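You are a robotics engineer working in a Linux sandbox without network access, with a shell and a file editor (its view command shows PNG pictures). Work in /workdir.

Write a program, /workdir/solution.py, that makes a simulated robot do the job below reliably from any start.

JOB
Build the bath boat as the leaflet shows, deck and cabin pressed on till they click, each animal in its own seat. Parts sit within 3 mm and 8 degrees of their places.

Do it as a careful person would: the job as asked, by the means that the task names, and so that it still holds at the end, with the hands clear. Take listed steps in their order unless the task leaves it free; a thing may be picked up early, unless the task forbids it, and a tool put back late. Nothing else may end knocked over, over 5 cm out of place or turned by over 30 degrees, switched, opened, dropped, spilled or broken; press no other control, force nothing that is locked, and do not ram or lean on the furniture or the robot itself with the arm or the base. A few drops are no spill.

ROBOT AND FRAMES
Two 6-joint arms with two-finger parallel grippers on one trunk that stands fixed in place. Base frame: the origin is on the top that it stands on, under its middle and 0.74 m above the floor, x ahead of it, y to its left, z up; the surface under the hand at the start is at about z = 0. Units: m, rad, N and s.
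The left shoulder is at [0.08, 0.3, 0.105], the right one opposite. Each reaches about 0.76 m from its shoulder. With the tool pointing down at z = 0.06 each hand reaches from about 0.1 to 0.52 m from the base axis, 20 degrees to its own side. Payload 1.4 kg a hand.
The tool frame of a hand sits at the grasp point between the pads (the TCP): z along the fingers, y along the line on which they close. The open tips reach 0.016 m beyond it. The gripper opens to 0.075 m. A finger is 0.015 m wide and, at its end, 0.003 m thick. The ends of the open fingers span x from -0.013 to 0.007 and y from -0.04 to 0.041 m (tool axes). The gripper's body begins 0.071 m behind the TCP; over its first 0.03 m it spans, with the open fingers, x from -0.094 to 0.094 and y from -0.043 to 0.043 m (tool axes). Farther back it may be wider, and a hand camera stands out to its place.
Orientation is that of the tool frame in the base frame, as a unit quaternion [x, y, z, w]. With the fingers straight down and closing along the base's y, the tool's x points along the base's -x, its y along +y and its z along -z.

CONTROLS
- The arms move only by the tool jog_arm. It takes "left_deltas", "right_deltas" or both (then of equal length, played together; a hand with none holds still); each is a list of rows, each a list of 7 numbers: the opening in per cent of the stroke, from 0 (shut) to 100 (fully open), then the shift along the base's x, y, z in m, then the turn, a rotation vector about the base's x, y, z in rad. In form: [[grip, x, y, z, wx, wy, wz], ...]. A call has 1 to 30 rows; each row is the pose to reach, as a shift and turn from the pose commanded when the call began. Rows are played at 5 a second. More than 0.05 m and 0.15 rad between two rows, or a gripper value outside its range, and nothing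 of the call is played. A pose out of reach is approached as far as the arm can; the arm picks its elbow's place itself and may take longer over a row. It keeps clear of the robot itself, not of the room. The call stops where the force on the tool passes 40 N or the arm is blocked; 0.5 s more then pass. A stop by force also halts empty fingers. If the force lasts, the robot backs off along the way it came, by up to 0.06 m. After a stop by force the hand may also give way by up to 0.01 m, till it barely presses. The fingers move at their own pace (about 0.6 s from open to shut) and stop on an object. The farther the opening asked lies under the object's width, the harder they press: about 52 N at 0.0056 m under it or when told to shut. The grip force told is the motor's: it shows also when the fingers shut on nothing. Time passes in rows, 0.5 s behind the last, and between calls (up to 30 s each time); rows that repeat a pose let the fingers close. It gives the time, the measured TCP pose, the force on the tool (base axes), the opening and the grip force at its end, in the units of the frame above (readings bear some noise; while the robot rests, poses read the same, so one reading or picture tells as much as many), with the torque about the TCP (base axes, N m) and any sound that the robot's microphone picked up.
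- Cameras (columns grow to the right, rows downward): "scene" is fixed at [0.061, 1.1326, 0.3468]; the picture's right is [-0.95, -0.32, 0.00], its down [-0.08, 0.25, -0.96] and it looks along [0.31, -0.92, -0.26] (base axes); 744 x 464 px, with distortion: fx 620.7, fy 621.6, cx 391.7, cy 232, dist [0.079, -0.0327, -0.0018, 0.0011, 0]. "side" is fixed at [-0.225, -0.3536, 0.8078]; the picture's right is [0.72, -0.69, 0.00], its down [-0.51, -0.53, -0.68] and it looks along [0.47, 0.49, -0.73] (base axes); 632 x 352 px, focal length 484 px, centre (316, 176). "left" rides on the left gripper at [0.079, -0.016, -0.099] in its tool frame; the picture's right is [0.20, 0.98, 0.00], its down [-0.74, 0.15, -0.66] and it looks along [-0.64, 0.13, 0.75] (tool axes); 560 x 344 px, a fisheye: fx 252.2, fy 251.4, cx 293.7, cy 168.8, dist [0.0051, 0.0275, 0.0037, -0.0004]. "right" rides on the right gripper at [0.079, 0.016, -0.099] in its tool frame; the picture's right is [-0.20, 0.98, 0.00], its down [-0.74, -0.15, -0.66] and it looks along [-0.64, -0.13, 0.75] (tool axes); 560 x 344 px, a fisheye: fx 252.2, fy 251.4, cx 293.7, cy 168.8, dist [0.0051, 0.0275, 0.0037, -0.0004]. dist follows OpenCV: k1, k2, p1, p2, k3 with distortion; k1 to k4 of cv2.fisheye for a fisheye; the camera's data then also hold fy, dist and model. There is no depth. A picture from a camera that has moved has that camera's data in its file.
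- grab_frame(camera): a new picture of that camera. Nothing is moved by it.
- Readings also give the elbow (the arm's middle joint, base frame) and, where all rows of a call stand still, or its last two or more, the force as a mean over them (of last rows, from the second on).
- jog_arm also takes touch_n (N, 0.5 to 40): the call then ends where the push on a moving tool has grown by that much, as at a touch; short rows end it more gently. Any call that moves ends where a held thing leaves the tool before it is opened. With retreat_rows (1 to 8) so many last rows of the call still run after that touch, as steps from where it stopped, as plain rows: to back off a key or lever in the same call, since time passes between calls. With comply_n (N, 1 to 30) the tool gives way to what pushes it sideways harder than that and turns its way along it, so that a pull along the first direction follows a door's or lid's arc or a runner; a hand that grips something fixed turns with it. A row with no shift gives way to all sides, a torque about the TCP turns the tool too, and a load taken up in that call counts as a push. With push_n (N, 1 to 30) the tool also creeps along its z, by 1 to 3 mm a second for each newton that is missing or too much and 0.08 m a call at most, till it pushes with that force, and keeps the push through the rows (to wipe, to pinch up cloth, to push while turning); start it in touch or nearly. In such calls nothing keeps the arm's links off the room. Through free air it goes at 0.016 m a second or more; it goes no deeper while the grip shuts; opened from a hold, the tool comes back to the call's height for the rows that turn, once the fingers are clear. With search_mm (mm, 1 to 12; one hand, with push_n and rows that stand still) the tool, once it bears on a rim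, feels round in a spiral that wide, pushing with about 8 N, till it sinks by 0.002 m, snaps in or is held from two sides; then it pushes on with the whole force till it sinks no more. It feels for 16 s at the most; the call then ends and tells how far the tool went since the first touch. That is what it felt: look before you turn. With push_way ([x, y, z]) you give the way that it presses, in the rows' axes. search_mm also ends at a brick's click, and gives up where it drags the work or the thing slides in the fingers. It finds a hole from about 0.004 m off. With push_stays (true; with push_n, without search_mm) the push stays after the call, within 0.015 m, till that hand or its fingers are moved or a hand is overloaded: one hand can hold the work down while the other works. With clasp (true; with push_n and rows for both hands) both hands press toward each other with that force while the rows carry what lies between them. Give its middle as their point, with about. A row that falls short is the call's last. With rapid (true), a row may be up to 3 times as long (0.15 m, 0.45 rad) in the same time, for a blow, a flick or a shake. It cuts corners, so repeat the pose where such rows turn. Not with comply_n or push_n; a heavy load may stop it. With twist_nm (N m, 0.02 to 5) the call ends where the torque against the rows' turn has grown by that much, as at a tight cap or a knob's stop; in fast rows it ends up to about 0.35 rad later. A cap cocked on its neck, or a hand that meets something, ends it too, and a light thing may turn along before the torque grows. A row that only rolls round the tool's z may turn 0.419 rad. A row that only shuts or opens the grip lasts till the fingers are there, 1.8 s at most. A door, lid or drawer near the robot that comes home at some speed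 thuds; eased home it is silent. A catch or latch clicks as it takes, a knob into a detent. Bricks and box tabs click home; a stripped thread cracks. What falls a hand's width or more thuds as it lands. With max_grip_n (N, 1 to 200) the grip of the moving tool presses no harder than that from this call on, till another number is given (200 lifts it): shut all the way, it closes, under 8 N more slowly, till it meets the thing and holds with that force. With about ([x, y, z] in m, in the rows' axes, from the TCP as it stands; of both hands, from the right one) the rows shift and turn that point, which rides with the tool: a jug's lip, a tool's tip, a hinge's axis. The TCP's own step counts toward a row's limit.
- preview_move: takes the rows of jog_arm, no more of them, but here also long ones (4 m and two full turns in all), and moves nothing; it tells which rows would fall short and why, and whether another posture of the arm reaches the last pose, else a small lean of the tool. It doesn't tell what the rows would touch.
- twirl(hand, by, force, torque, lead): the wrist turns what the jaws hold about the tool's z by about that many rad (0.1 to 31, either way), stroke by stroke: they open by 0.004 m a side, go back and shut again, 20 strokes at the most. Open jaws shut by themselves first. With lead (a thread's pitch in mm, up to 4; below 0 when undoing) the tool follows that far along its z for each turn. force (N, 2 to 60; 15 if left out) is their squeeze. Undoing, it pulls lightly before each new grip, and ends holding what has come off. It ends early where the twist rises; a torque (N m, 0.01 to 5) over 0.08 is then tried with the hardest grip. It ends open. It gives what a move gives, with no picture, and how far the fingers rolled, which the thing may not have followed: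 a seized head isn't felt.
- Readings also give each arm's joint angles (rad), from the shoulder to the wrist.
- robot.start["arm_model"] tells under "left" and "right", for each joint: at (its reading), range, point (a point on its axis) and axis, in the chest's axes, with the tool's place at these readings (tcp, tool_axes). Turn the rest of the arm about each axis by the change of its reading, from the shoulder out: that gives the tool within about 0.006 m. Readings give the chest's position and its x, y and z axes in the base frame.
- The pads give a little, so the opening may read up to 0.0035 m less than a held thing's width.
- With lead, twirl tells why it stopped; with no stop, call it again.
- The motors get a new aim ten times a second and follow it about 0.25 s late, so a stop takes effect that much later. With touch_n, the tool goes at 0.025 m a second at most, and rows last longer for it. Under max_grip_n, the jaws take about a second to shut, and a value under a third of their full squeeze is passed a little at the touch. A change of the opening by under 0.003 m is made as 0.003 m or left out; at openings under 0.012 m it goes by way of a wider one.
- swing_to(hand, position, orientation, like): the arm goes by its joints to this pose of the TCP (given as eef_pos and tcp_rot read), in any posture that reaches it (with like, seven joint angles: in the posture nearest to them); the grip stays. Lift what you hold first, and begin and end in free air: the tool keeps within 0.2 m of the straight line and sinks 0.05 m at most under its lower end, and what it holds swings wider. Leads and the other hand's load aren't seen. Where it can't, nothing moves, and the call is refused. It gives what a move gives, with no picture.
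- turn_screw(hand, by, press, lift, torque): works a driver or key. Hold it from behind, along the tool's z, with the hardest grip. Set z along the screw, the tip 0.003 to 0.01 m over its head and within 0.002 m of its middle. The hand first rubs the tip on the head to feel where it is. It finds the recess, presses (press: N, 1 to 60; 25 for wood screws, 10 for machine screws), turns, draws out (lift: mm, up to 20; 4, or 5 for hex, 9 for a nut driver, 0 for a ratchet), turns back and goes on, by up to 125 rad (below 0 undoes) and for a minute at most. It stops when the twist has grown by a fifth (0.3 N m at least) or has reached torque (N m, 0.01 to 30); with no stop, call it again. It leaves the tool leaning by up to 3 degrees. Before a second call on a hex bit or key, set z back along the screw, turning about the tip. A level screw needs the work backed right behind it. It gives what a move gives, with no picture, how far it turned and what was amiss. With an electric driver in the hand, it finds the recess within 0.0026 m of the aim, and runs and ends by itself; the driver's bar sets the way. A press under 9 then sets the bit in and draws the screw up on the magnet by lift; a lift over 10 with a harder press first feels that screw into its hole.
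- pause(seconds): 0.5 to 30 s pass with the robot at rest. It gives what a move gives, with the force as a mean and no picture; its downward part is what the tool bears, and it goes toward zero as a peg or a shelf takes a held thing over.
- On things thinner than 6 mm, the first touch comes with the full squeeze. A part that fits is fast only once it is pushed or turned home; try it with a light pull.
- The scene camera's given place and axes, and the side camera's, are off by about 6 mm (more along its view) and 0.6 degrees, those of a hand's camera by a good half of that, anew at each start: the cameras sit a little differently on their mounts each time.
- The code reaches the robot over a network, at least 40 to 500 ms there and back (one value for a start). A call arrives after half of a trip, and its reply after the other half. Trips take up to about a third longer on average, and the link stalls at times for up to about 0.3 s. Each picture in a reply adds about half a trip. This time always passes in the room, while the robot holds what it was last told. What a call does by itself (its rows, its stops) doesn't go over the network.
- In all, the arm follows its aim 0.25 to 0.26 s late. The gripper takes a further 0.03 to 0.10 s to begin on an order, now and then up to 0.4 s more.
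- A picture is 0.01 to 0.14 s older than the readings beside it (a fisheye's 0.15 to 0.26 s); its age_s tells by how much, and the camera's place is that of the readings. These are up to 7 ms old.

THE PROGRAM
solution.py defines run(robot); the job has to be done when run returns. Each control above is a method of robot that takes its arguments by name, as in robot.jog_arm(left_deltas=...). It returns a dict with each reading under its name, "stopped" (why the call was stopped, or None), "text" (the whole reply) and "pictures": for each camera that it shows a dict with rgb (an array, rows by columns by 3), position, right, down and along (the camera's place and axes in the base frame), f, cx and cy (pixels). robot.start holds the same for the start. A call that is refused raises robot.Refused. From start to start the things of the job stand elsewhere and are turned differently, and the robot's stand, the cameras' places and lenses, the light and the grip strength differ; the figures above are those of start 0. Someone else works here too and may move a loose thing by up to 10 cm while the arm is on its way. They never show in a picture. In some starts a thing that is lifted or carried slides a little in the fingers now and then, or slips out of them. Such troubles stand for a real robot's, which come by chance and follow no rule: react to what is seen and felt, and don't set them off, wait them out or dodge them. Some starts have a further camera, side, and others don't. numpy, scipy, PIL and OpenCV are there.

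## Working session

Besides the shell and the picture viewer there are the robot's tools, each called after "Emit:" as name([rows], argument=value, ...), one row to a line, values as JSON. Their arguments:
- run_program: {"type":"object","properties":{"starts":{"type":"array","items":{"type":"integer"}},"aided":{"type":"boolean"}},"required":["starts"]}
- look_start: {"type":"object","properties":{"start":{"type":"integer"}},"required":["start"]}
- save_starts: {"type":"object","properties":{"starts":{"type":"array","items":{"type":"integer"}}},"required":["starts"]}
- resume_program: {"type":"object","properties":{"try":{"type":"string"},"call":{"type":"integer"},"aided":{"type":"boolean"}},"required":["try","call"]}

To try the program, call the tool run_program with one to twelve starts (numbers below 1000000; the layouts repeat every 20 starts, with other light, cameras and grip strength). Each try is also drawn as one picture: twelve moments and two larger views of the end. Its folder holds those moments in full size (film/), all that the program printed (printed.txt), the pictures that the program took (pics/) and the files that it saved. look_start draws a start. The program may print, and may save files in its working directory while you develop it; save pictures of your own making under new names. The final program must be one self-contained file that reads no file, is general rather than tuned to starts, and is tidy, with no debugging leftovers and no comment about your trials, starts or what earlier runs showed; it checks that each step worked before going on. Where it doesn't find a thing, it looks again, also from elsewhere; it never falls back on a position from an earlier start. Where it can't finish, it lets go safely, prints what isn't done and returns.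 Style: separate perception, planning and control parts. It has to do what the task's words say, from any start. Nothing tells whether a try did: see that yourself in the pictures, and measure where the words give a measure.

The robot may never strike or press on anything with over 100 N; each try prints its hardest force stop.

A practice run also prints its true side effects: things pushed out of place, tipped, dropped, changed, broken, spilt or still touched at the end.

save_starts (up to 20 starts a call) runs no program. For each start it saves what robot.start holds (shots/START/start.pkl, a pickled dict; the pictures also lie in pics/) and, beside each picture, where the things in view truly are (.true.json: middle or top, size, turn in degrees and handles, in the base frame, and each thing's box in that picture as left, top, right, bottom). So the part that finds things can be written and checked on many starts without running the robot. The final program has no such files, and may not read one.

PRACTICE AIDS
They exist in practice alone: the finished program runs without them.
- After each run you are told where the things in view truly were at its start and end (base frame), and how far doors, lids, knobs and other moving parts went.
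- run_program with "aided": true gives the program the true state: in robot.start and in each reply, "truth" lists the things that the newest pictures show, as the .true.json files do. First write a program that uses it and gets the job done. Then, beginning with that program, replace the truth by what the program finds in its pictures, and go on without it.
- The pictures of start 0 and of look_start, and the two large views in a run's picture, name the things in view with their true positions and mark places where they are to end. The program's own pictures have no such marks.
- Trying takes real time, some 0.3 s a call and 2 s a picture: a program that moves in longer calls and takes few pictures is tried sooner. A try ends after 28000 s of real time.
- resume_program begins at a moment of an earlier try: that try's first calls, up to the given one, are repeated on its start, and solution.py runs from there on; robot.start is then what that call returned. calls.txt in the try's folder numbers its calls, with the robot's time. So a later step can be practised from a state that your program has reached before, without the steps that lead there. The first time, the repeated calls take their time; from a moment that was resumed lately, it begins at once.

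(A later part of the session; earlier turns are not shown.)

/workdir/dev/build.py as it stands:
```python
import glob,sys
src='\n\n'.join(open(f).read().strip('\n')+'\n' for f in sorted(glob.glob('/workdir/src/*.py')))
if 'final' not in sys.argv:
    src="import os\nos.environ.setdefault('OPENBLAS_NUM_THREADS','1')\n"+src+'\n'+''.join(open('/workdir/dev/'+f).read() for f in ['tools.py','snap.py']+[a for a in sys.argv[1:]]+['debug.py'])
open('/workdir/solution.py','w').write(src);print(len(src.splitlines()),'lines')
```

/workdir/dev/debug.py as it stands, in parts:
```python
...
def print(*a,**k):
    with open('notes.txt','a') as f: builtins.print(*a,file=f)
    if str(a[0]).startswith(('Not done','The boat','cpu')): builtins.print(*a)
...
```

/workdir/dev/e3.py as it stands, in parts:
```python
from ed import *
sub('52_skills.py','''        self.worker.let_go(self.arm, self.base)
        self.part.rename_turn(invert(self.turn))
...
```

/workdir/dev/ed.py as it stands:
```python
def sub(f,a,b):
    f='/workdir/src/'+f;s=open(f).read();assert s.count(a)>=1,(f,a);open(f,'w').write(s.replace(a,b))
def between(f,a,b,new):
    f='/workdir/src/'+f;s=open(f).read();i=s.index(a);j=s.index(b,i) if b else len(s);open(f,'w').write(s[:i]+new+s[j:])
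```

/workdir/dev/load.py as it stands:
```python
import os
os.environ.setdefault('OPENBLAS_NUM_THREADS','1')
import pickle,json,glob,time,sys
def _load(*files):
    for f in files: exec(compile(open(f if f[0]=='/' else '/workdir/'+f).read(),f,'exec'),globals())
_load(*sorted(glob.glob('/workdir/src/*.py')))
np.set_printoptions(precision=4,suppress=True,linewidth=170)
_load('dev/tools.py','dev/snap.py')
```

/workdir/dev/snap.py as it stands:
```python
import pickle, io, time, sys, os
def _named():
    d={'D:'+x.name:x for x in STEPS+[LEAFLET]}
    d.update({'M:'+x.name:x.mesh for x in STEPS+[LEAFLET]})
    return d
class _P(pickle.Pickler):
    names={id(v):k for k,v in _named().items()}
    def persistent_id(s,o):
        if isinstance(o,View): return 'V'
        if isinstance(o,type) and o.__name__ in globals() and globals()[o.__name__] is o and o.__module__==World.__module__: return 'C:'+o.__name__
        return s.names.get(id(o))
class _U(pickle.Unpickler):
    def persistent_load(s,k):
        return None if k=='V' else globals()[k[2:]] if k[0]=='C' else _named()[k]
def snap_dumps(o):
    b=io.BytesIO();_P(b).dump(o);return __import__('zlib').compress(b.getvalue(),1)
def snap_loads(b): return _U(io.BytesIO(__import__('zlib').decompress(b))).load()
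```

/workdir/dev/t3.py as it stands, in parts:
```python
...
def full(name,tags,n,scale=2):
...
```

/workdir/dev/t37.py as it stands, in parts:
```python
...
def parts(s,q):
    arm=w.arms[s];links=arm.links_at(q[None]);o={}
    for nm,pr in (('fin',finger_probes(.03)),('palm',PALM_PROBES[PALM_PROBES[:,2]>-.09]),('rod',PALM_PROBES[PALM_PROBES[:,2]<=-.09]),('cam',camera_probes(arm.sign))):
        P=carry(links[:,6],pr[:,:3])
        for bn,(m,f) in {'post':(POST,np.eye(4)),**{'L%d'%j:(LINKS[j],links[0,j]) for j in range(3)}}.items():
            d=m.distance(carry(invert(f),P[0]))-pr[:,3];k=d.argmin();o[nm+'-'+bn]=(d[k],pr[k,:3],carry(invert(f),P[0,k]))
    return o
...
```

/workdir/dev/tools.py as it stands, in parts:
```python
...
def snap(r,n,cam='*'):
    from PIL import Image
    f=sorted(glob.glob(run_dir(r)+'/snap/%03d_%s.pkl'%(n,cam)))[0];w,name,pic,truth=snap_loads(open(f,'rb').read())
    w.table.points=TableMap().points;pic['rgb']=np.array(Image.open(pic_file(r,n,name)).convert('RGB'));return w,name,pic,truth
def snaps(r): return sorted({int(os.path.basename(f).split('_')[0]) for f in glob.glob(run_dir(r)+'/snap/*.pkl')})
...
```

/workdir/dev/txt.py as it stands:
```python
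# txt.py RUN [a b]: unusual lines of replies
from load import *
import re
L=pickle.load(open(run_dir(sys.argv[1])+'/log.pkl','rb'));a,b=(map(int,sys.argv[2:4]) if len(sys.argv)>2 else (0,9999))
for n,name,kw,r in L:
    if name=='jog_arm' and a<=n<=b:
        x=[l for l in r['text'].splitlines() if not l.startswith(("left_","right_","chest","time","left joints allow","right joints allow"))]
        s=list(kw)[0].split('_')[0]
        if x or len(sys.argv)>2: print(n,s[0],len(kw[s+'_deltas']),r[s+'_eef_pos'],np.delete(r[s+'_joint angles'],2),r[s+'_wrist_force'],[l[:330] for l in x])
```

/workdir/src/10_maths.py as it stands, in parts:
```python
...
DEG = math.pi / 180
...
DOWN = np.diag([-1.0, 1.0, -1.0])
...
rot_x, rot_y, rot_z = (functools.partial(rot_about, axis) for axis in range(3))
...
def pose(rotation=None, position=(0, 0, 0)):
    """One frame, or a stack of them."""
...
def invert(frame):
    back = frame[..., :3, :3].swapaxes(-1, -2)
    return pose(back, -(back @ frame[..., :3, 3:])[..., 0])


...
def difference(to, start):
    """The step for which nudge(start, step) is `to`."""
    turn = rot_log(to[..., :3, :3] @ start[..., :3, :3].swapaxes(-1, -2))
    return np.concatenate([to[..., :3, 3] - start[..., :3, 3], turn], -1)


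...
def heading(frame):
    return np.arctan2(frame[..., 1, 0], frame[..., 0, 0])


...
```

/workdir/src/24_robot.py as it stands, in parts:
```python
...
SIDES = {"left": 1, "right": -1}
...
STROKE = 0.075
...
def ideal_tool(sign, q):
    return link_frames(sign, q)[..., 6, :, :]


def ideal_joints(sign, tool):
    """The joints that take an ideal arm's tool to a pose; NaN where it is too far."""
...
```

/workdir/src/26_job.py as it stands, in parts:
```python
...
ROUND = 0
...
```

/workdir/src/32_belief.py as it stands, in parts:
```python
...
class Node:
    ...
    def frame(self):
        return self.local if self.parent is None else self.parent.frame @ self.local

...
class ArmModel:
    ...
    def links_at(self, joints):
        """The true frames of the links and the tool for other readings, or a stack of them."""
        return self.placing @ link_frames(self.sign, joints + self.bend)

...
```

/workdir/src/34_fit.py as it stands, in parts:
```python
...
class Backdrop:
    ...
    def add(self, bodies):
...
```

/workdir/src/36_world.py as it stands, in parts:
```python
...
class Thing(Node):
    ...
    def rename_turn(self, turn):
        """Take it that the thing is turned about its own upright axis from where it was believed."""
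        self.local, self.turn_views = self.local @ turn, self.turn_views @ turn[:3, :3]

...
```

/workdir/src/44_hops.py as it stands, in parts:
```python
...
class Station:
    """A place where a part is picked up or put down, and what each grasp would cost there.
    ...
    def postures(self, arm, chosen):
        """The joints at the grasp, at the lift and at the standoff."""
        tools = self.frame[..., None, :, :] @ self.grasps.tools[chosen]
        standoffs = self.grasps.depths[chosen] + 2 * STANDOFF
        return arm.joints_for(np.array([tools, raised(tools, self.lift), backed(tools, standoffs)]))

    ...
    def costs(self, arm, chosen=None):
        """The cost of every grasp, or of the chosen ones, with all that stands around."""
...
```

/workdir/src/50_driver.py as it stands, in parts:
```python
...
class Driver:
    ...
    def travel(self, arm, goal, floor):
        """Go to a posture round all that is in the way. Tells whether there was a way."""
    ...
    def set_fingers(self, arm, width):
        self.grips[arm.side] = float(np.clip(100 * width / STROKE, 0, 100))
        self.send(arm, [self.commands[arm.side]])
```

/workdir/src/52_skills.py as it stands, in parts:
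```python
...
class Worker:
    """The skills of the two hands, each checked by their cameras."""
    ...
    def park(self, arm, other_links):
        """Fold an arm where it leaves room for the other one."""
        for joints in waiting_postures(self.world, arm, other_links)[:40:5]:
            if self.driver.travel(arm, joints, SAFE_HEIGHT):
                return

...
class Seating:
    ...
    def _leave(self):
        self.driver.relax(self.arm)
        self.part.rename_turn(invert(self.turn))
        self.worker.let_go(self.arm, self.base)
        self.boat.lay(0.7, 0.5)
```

```bash
cd /workdir/dev; sed -n 325,420p ../runs/020_start48/notes.txt | grep -v overrun | cut -c1-170; echo; sed -n 368,400p ../runs/020_start50/notes.txt | grep -v overrun| cut -c1-170; echo;  sed -n 338,375p ../runs/020_start43/notes.txt | grep -v overrun| cut -c1-170
```

```text
    #338 l t711 0.3s fits:dec4,cab3,hoo5,lif6
    hover [-0.5 -0.4 1.4 | -0.2 0.1 -0.1] [0.3 0.2 0.3 | 0.6 0.5 0.6]
    #341 l t716 0.3s fits:dec4,hoo5,lif6
    enter [-0.0 -0.0 -5.1 | 0.0 0.3 -0.2] 1.18
    home [-0.3 0.5 0.2 | 0.3 0.2 -0.0] 1.76 
    #346 l t723 0.2s fits:dec4,cab3,hoo6 DENIED lifebuoy
    seated False [-0.5 0.6 -0.0 | 0.4 0.2 -0.0]
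    #348 l t726 0.7s fits:dec4,cab7,roo5,fun8,gir5,fox4,lea3 DENIED lifebuoy
    seated False [-0.6 0.6 0.0 | 0.4 0.2 -0.0]
    #350 l t729 0.8s fits:dec4,cab6,roo4,fun6,hoo4,mas6,gir5 DENIED lifebuoy,leaflet
    seated False [-0.6 0.6 0.0 | 0.4 0.2 -0.0]
    #352 l t734 0.5s fits:dec6,roo4,cab7,fun7,gir4,fox5 DENIED lifebuoy
    seated False [-0.6 0.6 0.0 | 0.4 0.2 -0.0]
At the lifebuoy: the lifebuoy doesn't sit right.
    mishap 
    #356 l t740 2.0s fits:gir5,fox5
    #358 l t745 2.2s fits:dec4,cab5,roo4,hoo5,fun6,mas6,fun5,lea3
    #360 l t752 2.1s fits:hoo5,hul5,dec6,roo4,cab8,mas7,fun5,fun6,lea6
    #362 l t757 2.4s fits:dec4,hul5,cab7,roo5,fun5,hoo4,mas6,fun7,gir4,fox5
    #366 l t771 1.8s fits:
    #369 r t779 2.4s fits:hul4,dec4,cab7,hoo5,roo4,mas5,fun6,fun6,fox4,gir7
    #371 l t786 2.3s fits:
    #375 r t803 2.4s fits:dec4,roo5,cab8,hoo7,fun5,fox3,lio5
    #377 l t810 2.0s fits:
    #380 l t818 2.7s fits:hoo5,dec4,hul4,cab6,roo5,fun6,fun6,mas6
    #383 l t829 2.8s fits:dec4,roo4,hoo6,fun5,cab6,mas5,gir4,fox5
    #385 l t837 2.5s fits:
    #387 l t844 2.0s fits:
    #390 l t854 2.2s fits:
    #392 r t858 2.7s fits:dec3,roo5,hoo7,cab8,fun5,mas6,fox4,lio6,lea4
    #396 r t889 4.1s fits:
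    #398 l t897 2.4s fits:
    #402 l t911 2.3s fits:
    #404 l t917 2.9s fits:dec4,hul4,hoo5,cab6,roo4,mas6,fun5,fun6
    #406 l t923 2.6s fits:dec4,hul7,cab7,roo4,fun7,gir4,fox5
    #408 r t928 3.3s fits:
    #411 l t939 2.6s fits:lio6,fox4,gir5
    #413 l t948 2.2s fits:hoo6,mas6,fun5,fun4,lea3
    #416 l t957 2.4s fits:hoo6,fun4,lea5
    #420 l t971 2.3s fits:
    #422 l t978 2.4s fits:
    #424 r t984 2.8s fits:
    #427 l t994 2.4s fits:
    #429 l t1000 2.4s fits:
    #434 r t1023 2.6s fits:dec3,hoo5,cab7,roo5,mas6,fun6,fun6,lea3
    #436 l t1028 2.0s fits:gir7,lio5
    #438 r t1033 2.6s fits:dec3,cab5,hoo4,roo4,fun6,mas5,lea3 DENIED aft funnel
    #441 l t1044 1.9s fits:
    #443 l t1050 2.8s fits:
    #445 r t1056 3.0s fits:dec3,hul3,cab5,roo4,hoo4,fun6,mas5,fox4,gir7,lea2
    #447 l t1063 2.7s fits:dec3,hul7,cab8,fun8
    #450 r t1072 2.4s fits:dec3,lio5,fox4
    #452 l t1078 1.5s fits:hoo3,cab7,fun6,roo6,lea4
    #455 r t1089 2.3s fits:lio6
    #457 l t1096 2.8s fits:dec4,roo4,hoo6,fun4,mas4,gir4,fox5,lea5
    #460 l t1106 1.8s fits:
    #463 l t1114 1.5s fits:
    #465 r t1119 2.1s fits:dec3,hul3,hoo5,cab7,roo4,fun6,fun5,mas6,lea5
    #468 r t1130 1.8s fits:dec4,fox4,lea4
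    #470 l t1134 1.5s fits:
    #472 r t1140 2.1s fits:dec5,roo6,cab8,fun6,hoo6,mas7 DENIED leaflet
    #474 r t1147 2.8s fits:dec4,cab7,hoo3,roo5,fun6,mas6,fun6,gir4,lea3
    #476 l t1153 1.3s fits:
    #479 l t1162 1.5s fits:
    #483 r t1204 3.0s fits:
    #485 r t1211 4.9s fits:hul3,dec4,cab4,hoo4,roo4,fun6
    #487 l t1220 1.5s fits:hoo5,lea3
    #489 l t1225 2.2s fits:dec4,hoo5,hul4
    #491 l t1232 2.2s fits:dec4,hul8,cab6,gir5,lio5,fox5
    #493 l t1238 1.9s fits:lio6
    #495 l t1245 2.6s fits:hul6,dec4,cab8,fun7,roo4,gir5,fox5,lio5
    #499 l t1259 1.7s fits:
    #501 l t1266 1.3s fits:
    #503 l t1272 1.4s fits:
    #507 l t1286 1.0s fits:
At the lifebuoy: the lifebuoy isn't to be seen.
    mishap 
    #511 l t1293 1.7s fits:dec4,gir4
    #513 l t1297 1.7s fits:dec5,fun4,gir4,fox5
    #515 l t1303 1.2s fits:hoo5,hul6,cab7,roo6,fun5,lea4
    #517 l t1309 1.8s fits:
    #519 l t1314 1.2s fits:
    #522 r t1325 3.2s fits:
    #525 l t1334 1.7s fits:
    #528 r t1344 3.1s fits:
    #531 l t1355 1.8s fits:fox5,lio5
    #533 l t1360 2.0s fits:dec4,hoo5,hul4,roo4,cab7,mas7,fun5,fun6,gir6,lea4
    #535 l t1367 2.4s fits:dec4,cab7,roo4,fun6,hoo5,mas5
    #539 l t1382 2.6s fits:
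    #541 l t1388 1.5s fits:
    #544 l t1396 2.1s fits:
    #547 l t1405 1.5s fits:
    #549 l t1412 1.7s fits:hoo5,dec4,hul3,cab6,roo5,mas6,fun6,fun6
    #551 l t1419 2.0s fits:dec4,hul7,cab7,gir4,fox5,lio6
    #553 l t1425 1.6s fits:lio6
    #556 l t1436 1.6s fits:hoo4,fun5,lea2

    hover [0.6 0.5 2.4 | -0.1 -0.2 -0.1] [0.3 0.2 0.4 | 0.6 0.5 0.6]
    #396 r t908 0.4s fits:dec3,cab6,roo5,fun7,lif6,lea5
    enter [-0.2 0.5 -5.2 | -0.1 -0.2 0.3] 1.32
    home [-0.2 -0.2 0.6 | -0.0 -0.2 0.4] 4.68 
    #401 r t916 0.5s fits:dec3,cab6,roo5,fun6,mas8,lea5 DENIED lifebuoy
    seated False [0.8 -0.1 0.4 | -0.0 -0.3 -0.0]
    #403 r t920 0.3s fits:dec4,lea7 DENIED lifebuoy
    seated False [0.8 -0.2 0.4 | -0.0 -0.3 -0.0]
    #405 r t924 0.5s fits:dec4,cab5,roo4,fun7,mas5 DENIED lifebuoy
    seated False [0.8 -0.2 0.4 | -0.0 -0.3 -0.0]
    #407 r t927 0.3s fits:dec5 DENIED lifebuoy
    seated False [0.8 -0.2 0.4 | -0.0 -0.3 -0.0]
At the lifebuoy: the lifebuoy doesn't sit right.
    mishap 
    #412 r t939 2.9s fits:dec4,roo3,mas6,fun3
    #414 r t945 2.8s fits:dec4,fox5,lio5,gir5,lea4
    #416 r t953 2.6s fits:dec4,hoo5,hul5,fun6,mas7,roo4,cab7
    #418 r t959 2.1s fits:dec4,roo3,hoo6,mas6,fun5,fun5,fox6,lea5
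    #420 l t967 3.0s fits:
    #423 r t978 2.6s fits:fox4,lio6,gir4
    #425 r t985 1.5s fits:lio6,gir5
    #427 l t990 2.1s fits:hul3,hoo5,dec4,cab7,roo5,mas6,fun6,fun5,lea7
    #430 l t999 2.0s fits:dec5,hoo4,roo4,mas5,fun3,lea7 DENIED aft funnel
    #432 r t1006 1.3s fits:dec4,lea8
    #434 r t1011 2.5s fits:
    #436 l t1017 2.8s fits:dec5,hoo5,roo4,fun5,fox6,lio6,gir5,lea6
    #438 l t1025 2.6s fits:
    #440 l t1031 2.2s fits:
    #443 r t1040 2.3s fits: DENIED leaflet
    #445 r t1046 1.7s fits:lea7
    #447 l t1052 2.9s fits:
    #449 r t1058 2.4s fits:lea4
    #452 r t1069 2.8s fits:dec3,roo4,hoo5,cab6,mas7,fun6 DENIED aft funnel

    #335 l t716 0.4s fits:dec4,hul2,cab7,roo5,hoo5,fun5,mas5,fun5,lif5,gir5,lea3
    hover [-0.5 -0.2 3.7 | 0.3 0.1 0.1] [0.4 0.3 0.3 | 0.5 0.5 0.6]
    #338 l t722 0.4s fits:dec4,hul3,cab7,roo5,hoo5,fun5,mas5,fun5,lif5,gir5,lea2
    enter [-0.9 0.9 -3.9 | -0.0 0.1 -0.0] 1.71
    home [-0.9 1.7 -0.5 | -0.0 0.1 -0.0] 2.33 
    #343 l t729 0.4s fits:dec4,hul3,cab7,roo5,hoo5,fun5,mas5,fun5,gir5,lea3 DENIED lifebuoy
    seated False [-2.0 2.0 -0.5 | -0.0 0.1 0.0]
    #345 l t733 0.2s fits:gir4,fox3,lif4
    seated True [2.1 3.1 -4.4 | -2.0 1.5 0.0]
    #347 l t737 0.4s fits:dec4,hul5,cab6,roo4,fun6,mas5,fun5,gir5 DENIED lifebuoy
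    seated False [2.3 2.8 -4.5 | -2.0 1.4 0.0]
    #349 l t741 0.6s fits:dec4,cab7,roo4,hoo4,mas7,fun6,fun6,lif3,gir4,lio6,lea5
    seated True [-0.8 3.2 -4.0 | -0.5 10.1 0.2]
At the lifebuoy: the lifebuoy doesn't sit right.
    mishap 
    == lifebuoy lifebuoy l w32 tilt0 r0.33 c1.1
    #354 l t751 0.3s fits:dec5,lif6,fox4,lea6
    #356 l t755 0.4s fits:dec4,lif5,fox5,gir5
    pick error [2.8 2.0 18.9 | 1.0 0.7 0.5]
    #358 l t759 0.2s fits:dec4,lif4,fox5,gir6
    pick error [0.2 0.0 0.3 | 0.1 0.3 0.0]
    width 0.0296 0.0316
    #361 l t762 0.3s fits:dec5,lif5,fox5,gir4
    in hand [-0.0 -0.2 0.3 | -0.3 0.1 0.4]
    #363 l t768 0.4s fits:dec3,cab6,roo4,hoo5,fun6,mas6,fun5,lif6,gir4,lea6
    #365 l t771 0.3s fits:dec3,cab6,roo4,hoo4,fun6,mas5,fun6,lif6,gir5
    #367 l t775 0.5s fits:dec4,cab6,roo4,hoo5,fun6,mas5,fun6,lif5,gir4
    hover [1.1 -2.1 3.5 | 0.2 0.0 -0.0] [0.3 0.3 0.3 | 0.6 0.6 0.6]
    #369 l t779 0.5s fits:dec4,cab6,roo4,hoo5,fun6,mas5,fun6,lif6,gir5
    hover [0.1 0.3 2.6 | -0.1 0.1 -0.0] [0.3 0.3 0.3 | 0.6 0.6 0.6]
    #372 l t785 0.5s fits:dec4,cab6,roo5,fun6,hoo5,mas5,fun5,lif6,gir5
    enter [0.1 1.3 -4.8 | 0.0 0.1 -0.0] 1.72
    home [0.3 1.3 -0.5 | 0.1 0.1 0.0] 3.22 
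```

```bash
cd /workdir/dev; cat see.py; python3 see.py 020_start48 lifebuoy 346 348 350 352; cat ../src/34_fit.py; sed -n '/def lifebuoy_mesh/,/^def /p' ../src/22_shapes.py; cat ../src/28_palette.py
```

```text
# see.py RUN PART|- n1 n2 ... : belief after each picture; opts raw, sN (scale), cN (columns), zN (crop size)
from load import *
r,part=sys.argv[1:3];ns=[int(a) for a in sys.argv[3:] if a.isdigit()];o={a[0]:float(a[1:]) for a in sys.argv[3:] if a[0] in 'scz'}
S=o.get('s',1.5 if part=='-' else 3);ims=[]
for n in ns:
    w,name,pic,truth=snap(r,n);k=w.observe(name,pic);b=w.bodies();v=k.view
    im=canvas(v,S) if 'raw' in sys.argv else overlay(v,b,range(len(w.things)),S)
    if part!='-':
        p=w.parts[[x for x in w.parts if x.startswith(part)][0]];im=crop_at(im,v.pixels(carry(p.frame,p.mesh.middle))*S,int(o.get('z',480)))
        f=k.fits.get(p);print(n,show6(difference(p.local,np.eye(4))),f and 'sup %.2f fill %.2f shown %.2f size %.0f sur %.1f'%(f.support,f.fill,f.shown,f.size,f.surprise))
    cv2.putText(im,str(n),(5,22),0,.7,(255,255,255),2);ims.append(im)
cv2.imwrite('v/a.png',tile(ims,int(o.get('c',min(len(ims),2 if part=='-' else 3)))))
346 [106.5 0.6 9.3 | 0.4 0.2 -0.1] None
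348 [106.4 0.6 9.3 | 0.4 0.2 -0.1] None
350 [106.4 0.6 9.3 | 0.4 0.2 -0.1] None
352 [106.4 0.6 9.3 | 0.4 0.2 -0.1] None
# ======================================================================================
# Perception: fitting a model to a picture
# ======================================================================================

RANDOM = np.random.default_rng(0)


class Backdrop:
    """What the bodies that are already known hide or account for in a view."""

    STRIDE = 3

    def __init__(self, view, bodies):
        self.view = view
        columns, rows = (np.arange(1, n + 1, self.STRIDE) for n in (view.width, view.height))
        self.pixels = np.minimum(np.stack(np.meshgrid(columns, rows), -1),
                                 (view.width - 1, view.height - 1))
        self.rays = view.rays(self.pixels) @ view.pose[:3, :3].T
        self.depth = np.where(view.shows(self.pixels), np.inf, 0)
        self.taken = np.zeros(self.depth.shape, bool)
        self.add(bodies)

    def add(self, bodies):
        depth, paint, _ = (a.reshape(self.depth.shape) for a in cast_scene(
            bodies, self.view.pose[:3, 3], self.rays.reshape(-1, 3)))
        self.depth = np.minimum(self.depth, depth)
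        self.taken |= np.isfinite(depth)
        for each in np.unique(paint[np.isfinite(depth)]):
            alike = self.view.gains(each, self.pixels) > 0
            self.taken |= ndimage.binary_dilation(paint == each, iterations=2) & alike

    def locate(self, points):
        """For points in the camera's frame: pixel, cell, and whether nothing hides them."""
        pixels = np.clip(self.view.project(points) + 0.5, 0, self.pixels[-1, -1]).astype(np.intp)
        cell = pixels[..., 1] // self.STRIDE, pixels[..., 0] // self.STRIDE
        return pixels, cell, (self.depth[cell] > norm(points) - 4 * MM) & (points[..., 2] > 0)

    def shows(self, points):
        return self.locate(carry(invert(self.view.pose), points))[2]

    def table_votes(self, points):
        """1 for each point that shows the table's colour, -1 for another, 0 if it is hidden."""
        pixels, cell, shown = self.locate(carry(invert(self.view.pose), points))
        return np.sign(self.view.gains(TABLE, pixels)) * (shown & ~self.taken[cell])

    def scores(self, mesh, frames, unseen=0.0):
        """How many more pixels speak for each pose of a mesh than against it."""
        in_camera = invert(self.view.pose) @ frames
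        points, paints, area = mesh.looks_from(invert(in_camera)[:, :3, 3])
        points = carry(in_camera, points)
        pixels, cell, shown = self.locate(points)
        gain = self.view.gains(paints, pixels)
        gain = np.where(self.taken[cell], np.minimum(gain, 0), gain)
        area = area[:, None] * (self.view.focal[0] / norm(points)) ** 2
        own = np.mean((np.where(shown, gain, unseen) * area)[:, :INNER_POINTS], 1)
        spill = np.mean((np.where(shown, np.maximum(gain, 0), 0) * area)[:, INNER_POINTS:], 1)
        return own - 0.8 * spill


def anneal(score, starts, noise, rounds=9, crowd=160):
    """Climb from poses to the best-scoring ones, by random steps that shrink."""
    frames, scores = starts, score(starts)
    for scale in 0.68 ** np.arange(rounds):
        best = np.argsort(-scores)[:max(3, round(24 * scale))]
        frames, scores = frames[best], scores[best]
        steps = scale * RANDOM.standard_normal((crowd, 6)) * (RANDOM.random((crowd, 6)) < 0.7)
        tried = nudge(frames[np.arange(crowd) % len(frames)], steps @ noise)
        frames, scores = np.concatenate([frames, tried]), np.r_[scores, score(tried)]
    return frames[np.argmax(scores)], scores.max()


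def sighting(view, others, mesh, frame):
    """A mesh's sample points in a view: pixels, paints, which of them show, and its size in pixels."""
    eye = view.pose[:3, 3]
    points, paints, area = mesh.looks_from(carry(invert(frame), eye))
    points = carry(frame, points)
    pixels, distance = view.pixels(points), norm(points - eye)
    shown = view.shows(pixels)
    if shown.any():
        _, met, owner = cast_scene([(mesh, frame)] + others, eye, unit(points - eye))
        shown[:INNER_POINTS] &= owner[:INNER_POINTS] == 0
        shown[INNER_POINTS:] &= owner[INNER_POINTS:] < 0
        paints = np.where(owner == 0, met, paints)
    size = area * np.mean((shown * (view.focal[0] / distance) ** 2)[:INNER_POINTS])
    return (pixels + 0.5).astype(np.intp), paints, shown, size


def blur(view, mesh, frame, prior):
    """A view's scale (px/m) at a mesh, and by how many pixels the mesh's outline may be off."""
    scale = view.focal[0] / max(norm(carry(frame, mesh.middle) - view.pose[:3, 3]), 0.1)
    return scale, scale * math.sqrt(np.trace(prior[:3, :3]) / 2 + np.trace(prior[3:, 3:]) * mesh.radius ** 2 / 3)


def align(view, others, bodies, prior):
    """The common move, within the prior of the first, that lays bodies on their colours in a view."""
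    backdrop, start = Backdrop(view, others), bodies[0][1]
    sharpness, noise = np.linalg.inv(prior + spread(0.2, 0.1)), root(prior)
    sizes = [sighting(view, [], *body)[3] + 100 for body in bodies]

    def score(frames):
        steps, moves = difference(frames, start), frames @ invert(start)
        return (sum(backdrop.scores(mesh, moves @ frame) / size for (mesh, frame), size in zip(bodies, sizes))
                - 0.01 * np.sum(steps @ sharpness * steps, 1))

    starts = nudge(start, 1.4 * RANDOM.standard_normal((500, 6)) @ noise)
    return anneal(score, starts, 0.6 * noise)[0] @ invert(start)


class Fit:
    """The pose at which a view shows a mesh, given a prior pose and covariance and other bodies."""

    def __init__(self, view, others, mesh, frame, prior, guess=None, reaches=None):
        self.view, self.others, self.mesh, self.start, self.prior = view, others, mesh, frame, prior
        self.frame = frame if guess is None else guess
        self.scale, off = blur(view, mesh, frame, prior)
        if guess is None and off > 3:
            self.frame = align(view, others, [(mesh, frame)], prior) @ frame
        for reach in reaches or ((5, 3, 2) if off > 1.5 else (3.5, 2)):
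            self._follow_edges(reach)
        self._judge()

    def _follow_edges(self, reach):
        edges = Edges(self.view, self.others + [(self.mesh, self.frame)], len(self.others), reach)
        to_camera, axes = invert(self.view.pose), self.view.pose[:3, :3]
        error = math.hypot(0.3, 0.15 * MM * self.scale)
        for tolerance in np.geomspace(0.6 * reach, 0.7, 5):
            residuals, weights, slopes, _ = edges.pull(to_camera @ self.frame, tolerance)
            slopes = slopes @ axes.T
            rows = np.c_[slopes, np.cross(edges.points @ self.frame[:3, :3].T, slopes)]
            weights = weights / (1 + weights.sum() / 60) / error ** 2
            self.information = rows.T * weights @ rows
            self.pull = (rows.T @ (weights * residuals)
                         + self.information @ difference(self.frame, self.start))
            self.step = self.prior @ np.linalg.solve(np.eye(6) + self.information @ self.prior, self.pull)
            self.frame = nudge(self.start, self.step)
        self.edges = edges
        self.outline, self.support = 4 * edges.weights.sum(), edges.support(to_camera @ self.frame)

    def _judge(self):
        pixels, paints, shown, self.size = sighting(self.view, self.others, self.mesh, self.frame)
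        self.shown = shown[:INNER_POINTS].mean()
        inner, outer = (np.flatnonzero(shown & ((np.arange(len(shown)) < INNER_POINTS) == on))
                        for on in (True, False))
        self.fill = self.view.gains(paints[inner], pixels[inner]).sum() / max(len(inner), 1)
        self.on_table = np.sum(self.view.gains(TABLE, pixels[outer]) > 0) / max(len(outer), 1)
        self.merit = self.size * (self.fill + self.support - 0.5)
        self.surprise = self.step @ np.linalg.solve(self.prior + spread(0.1, 0.05), self.step)

    @property
    def good(self):
        return self.support > 0.28 and self.fill > 0.1 and self.surprise < 30

    @property
    def plain(self):
        """Whether the mesh should be plain to see, were it there."""
        return self.shown > 0.6 and self.size > 250 and self.scale * MM > 0.55

    @property
    def weight(self):
        """How much this sighting counts towards believing in a thing."""
        return (min(self.scale * MM / 0.7, 1.3) * self.shown * np.clip(5 * self.support - 1.2, 0, 1.2)
                * np.clip(2.5 * self.on_table - 1, 0.2, 1))

    def painted(self):
        """The sum, over all pixels that the mesh covers, of how well they match its paints."""
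        corners = self.view.pixels(carry(self.frame, self.mesh.corners))
        low, high = corners.min(0).astype(int), corners.max(0).astype(int) + 2
        stride = max(1, round(math.sqrt(np.prod(high - low)) / 60))
        pixels = np.mgrid[low[0]:high[0]:stride, low[1]:high[1]:stride].reshape(2, -1).T
        pixels = pixels[self.view.shows(pixels)]
        _, paint, owner = cast_scene([(self.mesh, self.frame)] + self.others, self.view.pose[:3, 3],
                                     self.view.rays(pixels) @ self.view.pose[:3, :3].T)
        return self.view.gains(paint[owner == 0], pixels[owner == 0]).sum() * stride ** 2

    def evidence(self, prior):
        """The log likelihood, but for a constant, of what was seen under another prior."""
        information, pull = self.measurement()
        mixed = np.eye(6) + information @ prior
        return (pull @ prior @ np.linalg.solve(mixed, pull) - np.linalg.slogdet(mixed)[1]) / 2

    def measurement(self):
        """Information and pull, no surer than the models are exact."""
        floor = spread(0.12, 0.15 * MM / self.mesh.radius / DEG + 0.04)
        if self.mesh is LEAFLET.mesh:
            floor = spread(25, 4)
        elif STEEL in self.mesh.main_paints:
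            floor = 9 * floor + 6 * np.linalg.inv(self.information + np.linalg.inv(spread(5, 10)))
        trust = np.clip((self.support - 0.2) / 0.25, 0.2, 1) ** 2 / max(self.surprise / 10, 1)
        damping = trust * np.linalg.inv(np.eye(6) + self.information @ floor)
        return damping @ self.information, damping @ self.pull

def lifebuoy_mesh():
    stripes = np.where(np.arange(24) // 3 % 2, WHITE, ORANGE)
    return Mesh([placed(torus(10.8, 5, stripes), np.eye(3), (0, 0, 5))])


def animal(paint, neck, head, eye):
# ======================================================================================
# Models: the paints, relative to the colour of the table
# ======================================================================================

PAINTS = np.array([  # mean and spread of the three colour features, and their correlations
    (0.001, 0.000, -0.12, 0.007, 0.005, 0.21, 0.00, 0.00, 0.00),  # table
    (0.445, -0.023, -0.93, 0.105, 0.016, 0.30, -0.65, -0.15, -0.10),  # red
    (0.049, -0.038, 0.10, 0.009, 0.007, 0.25, -0.35, 0.00, 0.10),  # white
    (0.140, -0.242, -0.45, 0.024, 0.046, 0.33, -0.80, -0.40, 0.45),  # yellow
    (0.112, -0.230, -0.28, 0.014, 0.030, 0.28, -0.55, 0.00, 0.10),  # lemon
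    (0.169, -0.197, -0.43, 0.017, 0.024, 0.27, -0.65, 0.30, -0.15),  # ochre
    (0.290, -0.104, -0.78, 0.040, 0.028, 0.28, -0.50, 0.00, 0.20),  # brown
    (0.330, -0.117, -0.50, 0.055, 0.024, 0.31, -0.20, -0.30, -0.20),  # orange
    (-0.195, -0.250, -0.58, 0.038, 0.040, 0.28, 0.85, 0.30, 0.10),  # green
    (-0.124, 0.192, -0.98, 0.035, 0.046, 0.37, -0.80, 0.40, -0.50),  # blue
    (0.115, 0.170, -0.95, 0.032, 0.052, 0.52, 0.25, 0.00, -0.20),  # purple
    (0.035, -0.015, -1.35, 0.038, 0.017, 0.38, -0.10, -0.20, 0.00),  # black
    (0.036, -0.026, -0.08, 0.012, 0.008, 0.38, -0.50, 0.00, 0.00),  # steel
    (-0.015, 0.003, -0.25, 0.016, 0.010, 0.26, -0.20, 0.10, -0.10),  # glass
    (0.052, -0.045, 0.05, 0.016, 0.014, 0.30, -0.35, 0.00, 0.10),  # printed paper
    (0.020, -0.005, -0.55, 0.100, 0.050, 0.40, 0.00, 0.00, 0.00),  # steel that mirrors the ground
])
PAINT_MEAN = PAINTS[:, :3]
PAINT_SHARPNESS = np.linalg.inv([np.array([(1, a, b), (a, 1, c), (b, c, 1)]) * np.outer(spreads, spreads)
                                 for *spreads, a, b, c in PAINTS[:, 3:]])
ANY_COLOUR = 12.0  # the likelihood of a colour that belongs to none of the paints
LENS_CIRCLE = 292  # px; a fisheye picture is black beyond it
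```

View /workdir/dev/v/a.png

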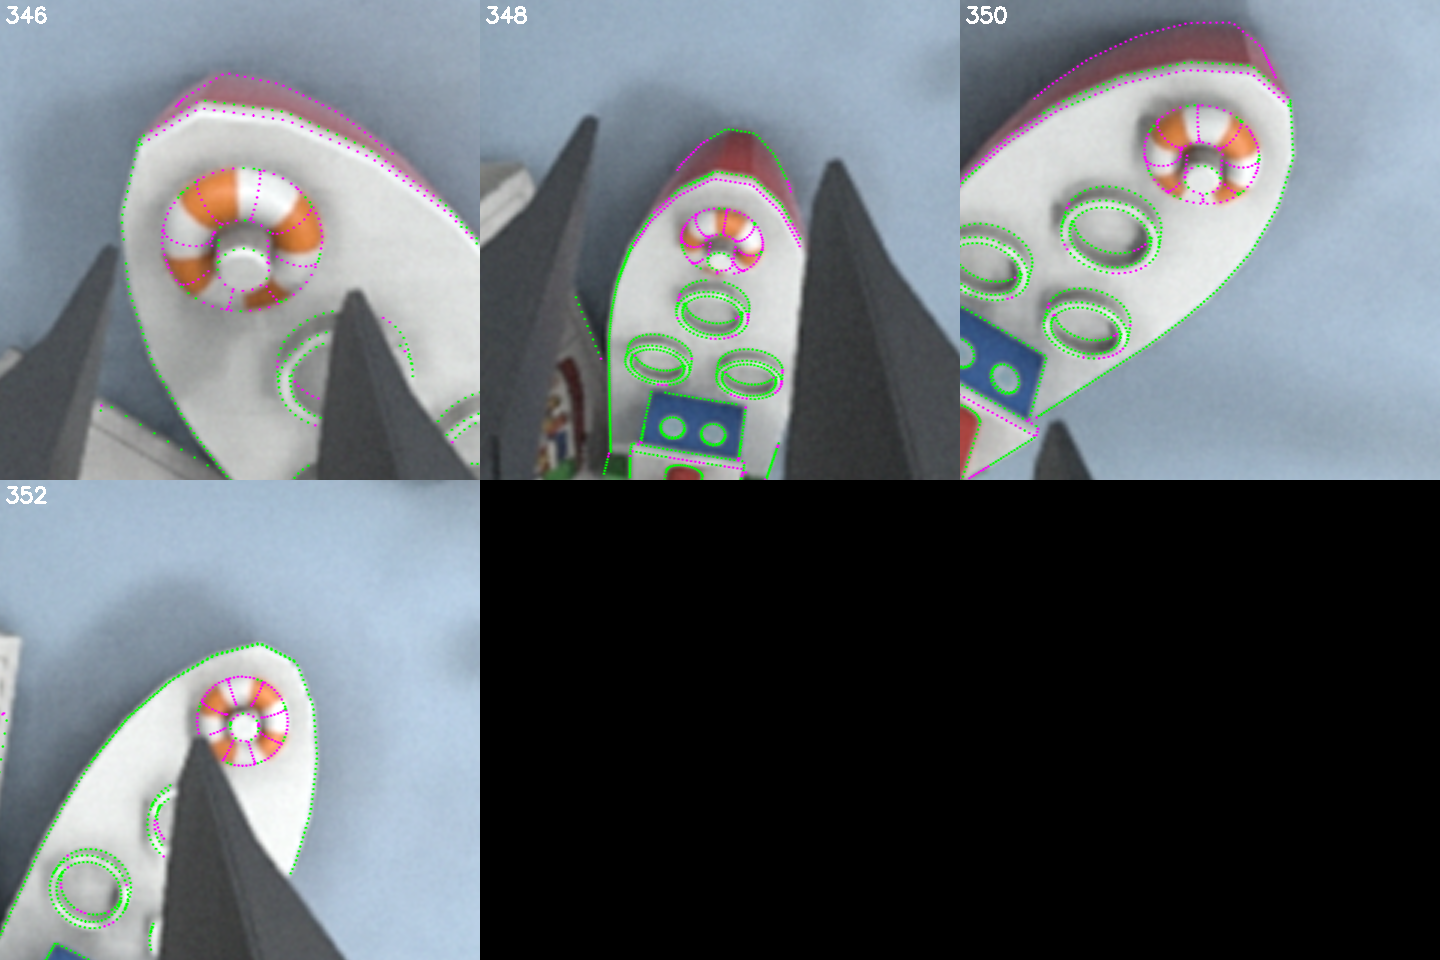

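```bash
cd /workdir/dev; cat > e4.py <<'E'
from ed import *
sub('52_skills.py','''        self.part.rename_turn(invert(self.turn))
''','''        if self.part.design.turns != ROUND:
            self.part.rename_turn(invert(self.turn))
''')
E
PYTHONPATH=. python3 e4.py; sed -n '380,$p' ../runs/020_start43/notes.txt | grep -v "overrun\|mishap" | cut -c1-130 | head -70; python3 txt.py 020_start43 380 460 | cut -c1-330 | head -20
```

```text
    == lion lion r w24 tilt20 r0.13 c3.1 via(0.17,-0.07)
    #384 r t810 0.6s fits:lio6,fox4
    #386 r t814 0.2s fits:lio7,fox4
    pick error [2.7 1.9 51.2 | 0.6 0.7 0.3]
At the lion: the right arm fell short.
    == lion lion r w24 tilt10 r0.13 c3.1 via(0.25,-0.07)
    recovered lion [12.6 5.6 0.8 | 0.5 -0.0 0.3]
    #395 r t841 0.3s fits:lio6
    #397 r t845 0.1s fits:lio6
    pick error [2.9 1.7 54.6 | 0.4 0.6 0.4]
At the lion: the right arm fell short.
    == lion lion r w24 tilt0 r0.14 c3.2 via(0.25,-0.05)
    recovered lion [-9.2 -4.7 -1.4 | -0.0 -0.3 -0.9]
    #405 r t865 0.6s fits:lio6,fox4,gir8
    #407 r t869 0.2s fits:lio6,fox4
    pick error [2.2 2.0 55.1 | 0.2 0.7 0.4]
At the lion: the right arm fell short.
    == lion lion r w24 tilt10 r0.13 c3.9 via(0.20,-0.02)
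    #415 r t894 0.5s fits:lio3
    #417 r t897 0.2s fits:lio6
    pick error [1.5 1.1 54.1 | 0.5 0.5 0.4]
At the lion: the right arm fell short.
    == lion lion r w24 tilt20 r0.14 c4.2 via(0.17,-0.07)
    #424 r t914 0.1s fits:lio6
    #426 r t918 0.1s fits:lio6
    pick error [0.6 0.6 50.2 | 0.1 0.2 0.3]
At the lion: the right arm fell short.
    == lion lion r w24 tilt10 r0.14 c4.2 via(0.27,-0.05)
    #434 r t940 0.3s fits:lio6,hul7,gir7,fox4
    #436 r t944 0.7s fits:lio6,gir7,fox4
    pick error [4.3 0.9 53.4 | 0.3 0.9 0.4]
At the lion: the right arm fell short.
    == lion lion l w24 tilt30 r0.46 c4.4 via(0.32,0.35)
At the lion: the left arm finds no way.
    == lion lion r w24 tilt20 r0.14 c4.8 via(0.30,-0.05)
    #447 r t970 0.4s fits:lio6,hul5,dec4,cab5,lif3,gir5,fox3
    #449 r t973 0.3s fits:lio6,hul6,dec4,lif3,gir5,fox3
    pick error [1.4 0.2 50.5 | 0.5 0.3 0.1]
At the lion: the right arm fell short.
    == lion lion r w24 tilt20 r0.14 c4.9 via(0.15,0.10)
    recovered lion [-8.2 4.9 -0.6 | -0.4 0.7 -4.1]
    #457 r t998 0.3s fits:lio6
    recovered lion [9.1 -5.5 -0.7 | 0.3 -0.1 4.2]
    #459 r t1002 0.2s fits:lio6
    pick error [8.3 1.9 48.8 | 1.2 0.7 3.9]
At the lion: the right arm fell short.
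    == lion lion r w24 tilt10 r0.14 c5.0 via(0.22,-0.07)
    recovered fox [8.9 -2.4 0.2 | 0.0 -0.0 -9.1]
    #467 r t1023 2.6s fits:lio6,fox6
    recovered fox [-5.5 4.4 -0.0 | -0.0 -0.0 0.5]
    #469 r t1029 0.4s fits:lio6,cab6,roo5,hoo5,fox8
    pick error [2.5 2.8 54.4 | 0.2 0.9 0.3]
At the lion: the right arm fell short.
    == lion lion l w24 tilt30 r0.46 c5.0 via(0.32,0.35)
At the lion: the left arm finds no way.
    == lion lion r w24 tilt0 r0.14 c5.3 via(0.17,0.03)
    #481 r t1065 0.1s fits:lio6
    #483 r t1068 0.1s fits:lio6
    pick error [2.7 2.1 56.8 | 0.2 0.4 0.1]
At the lion: the right arm fell short.
    == lion lion l w24 tilt30 r0.46 c5.7 via(0.17,0.08)
At the lion: the left arm finds no way.
    == lion lion r w24 tilt30 r0.14 c5.5 via(0.10,0.13)
At the lion: the right arm fell short.
    == lion lion r w24 tilt30 r0.15 c6.2 via(0.27,-0.05)
    #498 r t1113 0.1s fits:lio4
    #500 r t1116 0.1s fits:lio6
    pick error [2.6 0.3 55.9 | 0.9 1.2 2.0]
At the lion: the right arm fell short.
    == lion lion l w24 tilt30 r0.46 c5.9 via(0.32,0.35)
380 r 1 [0.2269, -0.301, 0.1233] [-0.01  -0.339  2.096  1.283  1.642  0.29 ] [1.4, 1.1, 0.3] []
381 l 20 [0.1553, 0.7131, 0.148] [-1.351  0.421  1.225  1.121  1.566  0.051] [-1.3, -4.8, -2.6] []
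382 l 3 [0.118, 0.7251, 0.1471] [-1.442  0.435  1.21   1.114  1.569  0.049] [0.2, -3.3, -0.8] []
383 r 14 [0.0669, -0.1745, 0.0927] [ 1.065 -0.115  2.211  1.415  1.381  0.569] [1.4, -0.7, 1.7] []
385 r 11 [0.0651, -0.1719, 0.0851] [ 1.07  -0.103  2.232  1.379  1.368  0.581] [0.3, 0.6, 1.8] []
387 r 17 [0.061, -0.1711, 0.0792] [ 1.079 -0.099  2.257  1.351  1.354  0.597] [1.1, -0.6, 1.3] ["right hand out of reach, approached as far as the arm can: row 7 (row 7: the arm would meet the robot's body; short by 0.004 m and 0.0 rad)"]
388 l 2 [0.1176, 0.7259, 0.1472] [-1.443  0.436  1.206  1.114  1.567  0.049] [0.1, -2.9, -1.5] []
389 r 2 [0.0612, -0.1708, 0.079] [ 1.077 -0.099  2.258  1.349  1.353  0.597] [-0.7, 0.2, 0.0] []
390 r 3 [0.0619, -0.171, 0.0812] [ 1.07  -0.112  2.255  1.353  1.351  0.59 ] [-1.5, 0.4, -2.5] []
391 r 1 [0.0622, -0.1707, 0.0815] [ 1.07  -0.112  2.255  1.354  1.351  0.588] [-0.9, -0.7, -2.7] []
392 r 20 [0.0456, -0.1763, 0.1558] [ 1.787 -0.506  2.063  1.468  1.552 -0.37 ] [0.6, 2.5, 1.6] []
393 r 20 [0.0412, -0.1765, 0.1005] [ 2.166 -0.349  2.264  1.405  1.688 -0.909] [1.3, 0.6, 1.4] []
394 r 1 [0.0417, -0.1765, 0.1007] [ 2.171 -0.347  2.264  1.403  1.696 -0.888] [0.8, 0.0, 1.9] []
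396 r 12 [0.0574, -0.1701, 0.0899] [ 2.08  -0.367  2.316  1.347  1.721 -0.986] [-0.7, -0.1, 1.8] []
398 r 17 [0.0597, -0.1701, 0.0799] [ 2.068 -0.363  2.356  1.306  1.723 -0.993] [-1.8, -1.4, 2.0] ["right hand out of reach, approached as far as the arm can: row 7 (row 7: the arm would meet the robot's body; short by 0.003 m and 0.0 rad)"]
399 l 2 [0.1167, 0.7274, 0.1487] [-1.445  0.438  1.199  1.114  1.567  0.049] [-0.9, -3.3, -2.0] []
400 r 2 [0.0594, -0.1702, 0.0794] [ 2.068 -0.361  2.356  1.304  1.721 -0.993] [-1.3, -0.3, 0.0] []
401 r 3 [0.0576, -0.17, 0.0814] [ 2.072 -0.368  2.351  1.307  1.716 -0.988] [1.0, 0.4, -2.2] []
402 r 1 [0.0574, -0.1697, 0.0817] [ 2.073 -0.368  2.349  1.307  1.716 -0.988] [1.0, 0.3, -1.4] []
403 r 20 [0.0754, -0.1925, 0.1375] [ 1.504 -0.595  2.175  1.435  1.723  0.401] [-1.5, 0.8, 1.3] []
```

```bash
cd /workdir/dev; cat > t42.py <<'E'
from t29 import *
import collections
for r,nm in (('020_start43','lion'),('020_start51','giraffe')):
    w=snap(r,snaps(r)[-1])[0];p=w.parts[nm];print(r,p.frame[:2,3],heading(p.frame)/DEG)
    for a in w.arms.values():
        print(a.side);print(np.array(a.balks).round(2)); 
        a.balks=[];st=Station(w,p,p.frame);c=st.costs(a)+st.grasps.costs;o=np.argsort(c)[:np.isfinite(c).sum()];print(len(o))
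        seen=set()
        for k in o:
            q=st.postures(a,np.array([k]))[0,0];key=tuple((q/.3).round())
            if key not in seen and len(seen)<10: seen.add(key);print('  ',st.grasps.kinds[k],c[k].round(1),q.round(2),'dislike %.1f'%p.dislike[k])
E
python3 t42.py
```

```text
020_start43 [ 0.0439 -0.1626] -111.31170870606266
left
[]
6
   [  0  30   5 225] 1.2 [1.41 0.61 1.57 0.72 1.05 1.88] dislike 2.2
   [  0  40   2 225] 1.7 [1.36 0.62 1.64 0.61 0.88 1.85] dislike 1.5
   [  0  40   2 210] 1.8 [1.36 0.83 1.28 1.   0.86 1.5 ] dislike 1.3
   [  1  45   7 210] 3.4 [1.34 0.84 1.26 1.04 0.78 1.47] dislike 0.8
right
[[ 1.08 -0.1   2.26  1.35  1.35  0.6 ]
 [ 2.07 -0.36  2.36  1.31  1.72 -0.99]
 [ 1.32 -0.48  2.39  1.32  1.57  1.14]
 [ 1.63 -0.53  2.38  1.34  1.42 -1.43]
 [ 2.24 -0.19  2.32  1.31  1.83 -0.79]
 [ 1.57 -0.55  2.39  1.34  1.74  1.38]
 [ 1.83 -0.52  2.38  1.38  1.92  1.65]
 [ 1.34 -0.52  2.38  1.39  1.22 -1.73]
 [ 1.11 -0.37  2.37  1.32  1.42  0.93]
 [ 1.91 -0.54  2.4   1.33  1.58 -1.42]
 [ 1.49 -0.96  1.82  1.49  1.3  -1.18]
 [ 2.34 -0.04  2.31  1.33  1.91 -0.68]]
55
   [ 0 20  5 15] 0.5 [ 2.18 -0.17  2.47  1.14  1.83 -0.85] dislike 1.2
   [  0  10   5 210] 0.5 [ 1.15 -0.32  2.53  1.11  1.42  0.97] dislike 1.8
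   [  0   0   5 210] 0.5 [ 1.32 -0.43  2.56  1.1   1.56  1.14] dislike 1.7
   [  0  20   5 210] 0.6 [ 1.03 -0.16  2.49  1.13  1.3   0.81] dislike 1.7
   [  0  20   5 225] 0.6 [ 1.12 -0.07  2.41  1.16  1.34  0.65] dislike 2.0
   [  0   0   2 210] 0.7 [ 1.32 -0.44  2.55  1.12  1.56  1.14] dislike 1.6
   [  0 -10   5  15] 0.7 [ 1.69 -0.51  2.56  1.11  1.39 -1.36] dislike 1.2
   [  0 -10   5 210] 0.7 [ 1.52 -0.5   2.56  1.12  1.73  1.34] dislike 1.5
   [  0 -10   5 345] 0.8 [ 1.67 -0.51  2.56  1.03  1.43 -0.85] dislike 0.5
   [ 0 10  5 30] 0.9 [ 2.11 -0.41  2.57  1.11  1.73 -1.2 ] dislike 1.0
020_start51 [ 0.0341 -0.1748] 131.81600257872392
left
[[1.27 0.58 1.57 0.83 0.85 1.78]]
1
   [  0  40   2 345] 2.0 [1.34 0.64 1.62 0.65 0.87 1.87] dislike 2.6
right
[[ 2.07 -0.5   2.38  1.27  1.57 -1.01]
 [ 1.64 -0.41  2.33  1.23  1.57  0.4 ]
 [ 1.16 -0.16  2.29  1.33  1.35  0.66]
 [ 2.25 -0.35  2.35  1.28  1.7  -0.82]
 [ 1.8  -0.6   2.41  1.26  1.42 -1.01]
 [ 2.25 -0.1   2.29  1.26  1.75 -0.54]
 [ 1.45 -0.55  2.41  1.3   1.57  1.24]
 [ 1.57 -0.2   2.25  1.27  1.51  0.32]
 [ 0.91 -0.07  2.32  1.35  1.24  0.63]
 [ 1.21 -0.43  2.39  1.3   1.43  1.  ]
 [ 1.73 -0.59  2.4   1.33  1.75  1.53]
 [ 2.37 -0.17  2.32  1.27  1.8  -0.66]
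 [ 1.8  -0.6   2.41  1.26  1.42 -1.01]
 [ 2.33 -0.44  2.4   1.29  1.72 -0.99]]
34
   [ 0  0  5 30] 0.9 [ 1.64 -0.35  2.5   1.01  1.56  0.4 ] dislike 1.0
   [  0  10   5 135] 1.1 [ 2.22 -0.32  2.52  1.07  1.7  -0.85] dislike 1.6
   [  0   0   5 135] 1.1 [ 2.06 -0.46  2.56  1.06  1.56 -1.01] dislike 1.5
   [  0 -10   5 120] 1.3 [ 1.85 -0.56  2.59  1.03  1.42 -0.95] dislike 1.4
   [  0  10   5 120] 1.3 [ 2.14 -0.26  2.47  1.07  1.68 -0.67] dislike 1.3
   [  0  20   5 345] 1.4 [ 1.22 -0.14  2.47  1.1   1.33  0.72] dislike 1.9
   [  0   0   5 120] 1.6 [ 2.02 -0.42  2.54  1.04  1.56 -0.79] dislike 1.3
   [  0  20   5 120] 1.7 [ 2.23 -0.08  2.4   1.12  1.76 -0.56] dislike 1.3
   [ 0 10  5 30] 1.7 [ 1.59 -0.16  2.41  1.08  1.51  0.34] dislike 1.0
   [  0   0   2 120] 1.7 [ 2.02 -0.42  2.53  1.05  1.56 -0.79] dislike 1.3
```

```bash
cd /workdir/dev; cat > x_prev.py <<'E'

def run(robot):
    import re
    W=Worker(robot);w=W.world;d=W.driver;out={}
    def at(side,R,p): return ideal_joints(SIDES[side],pose(R,p))
    for side,yaw,grip in (('right',0,45),('right',90,45),('right',0,100),('left',0,45),('left',-90,45)):
        arm=w.arms[side];sign=arm.sign
        if side=='left' and yaw==0: W.park(w.arms['right'],arm.links_at(at('left',DOWN,(.15,-.12,.1))));d.travel(w.arms['right'],np.array([-1.2,0,1.5,1.2,1.57,0]),.1)
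        base=(90 if side=='right' else -90);R=rot_z((base+yaw*(-1 if side=='right' else -1))*DEG)@DOWN
        p0=np.array([.17,-.13,.13]);q=at(side,R,p0);print(side,yaw,q,d.travel(arm,q,.1));d.set_fingers(arm,grip*STROKE/100)
        T0=ideal_tool(sign,d.commands[side]);res=[]
        for x in np.arange(-.04,.19,.0125):
            for y in np.arange(-.26,-.02,.0125):
                T=np.array([pose(R,(x,y,z)) for z in np.linspace(.125,.016,8)])
                rows=np.c_[np.full(len(T),float(grip)),difference(T,T0)]
                try: r=robot.preview_move(**{side+'_deltas':rows.tolist()})['text']
                except robot.Refused as e: r='REFUSED '+str(e)
                res.append((x,y,r))
        out[side,yaw,grip]=(R,res);pickle.dump(out,open('prev.pkl','wb'))
    print('Not done',len(out))
E
python3 build.py x_prev.py
```

```text
3219 lines
```

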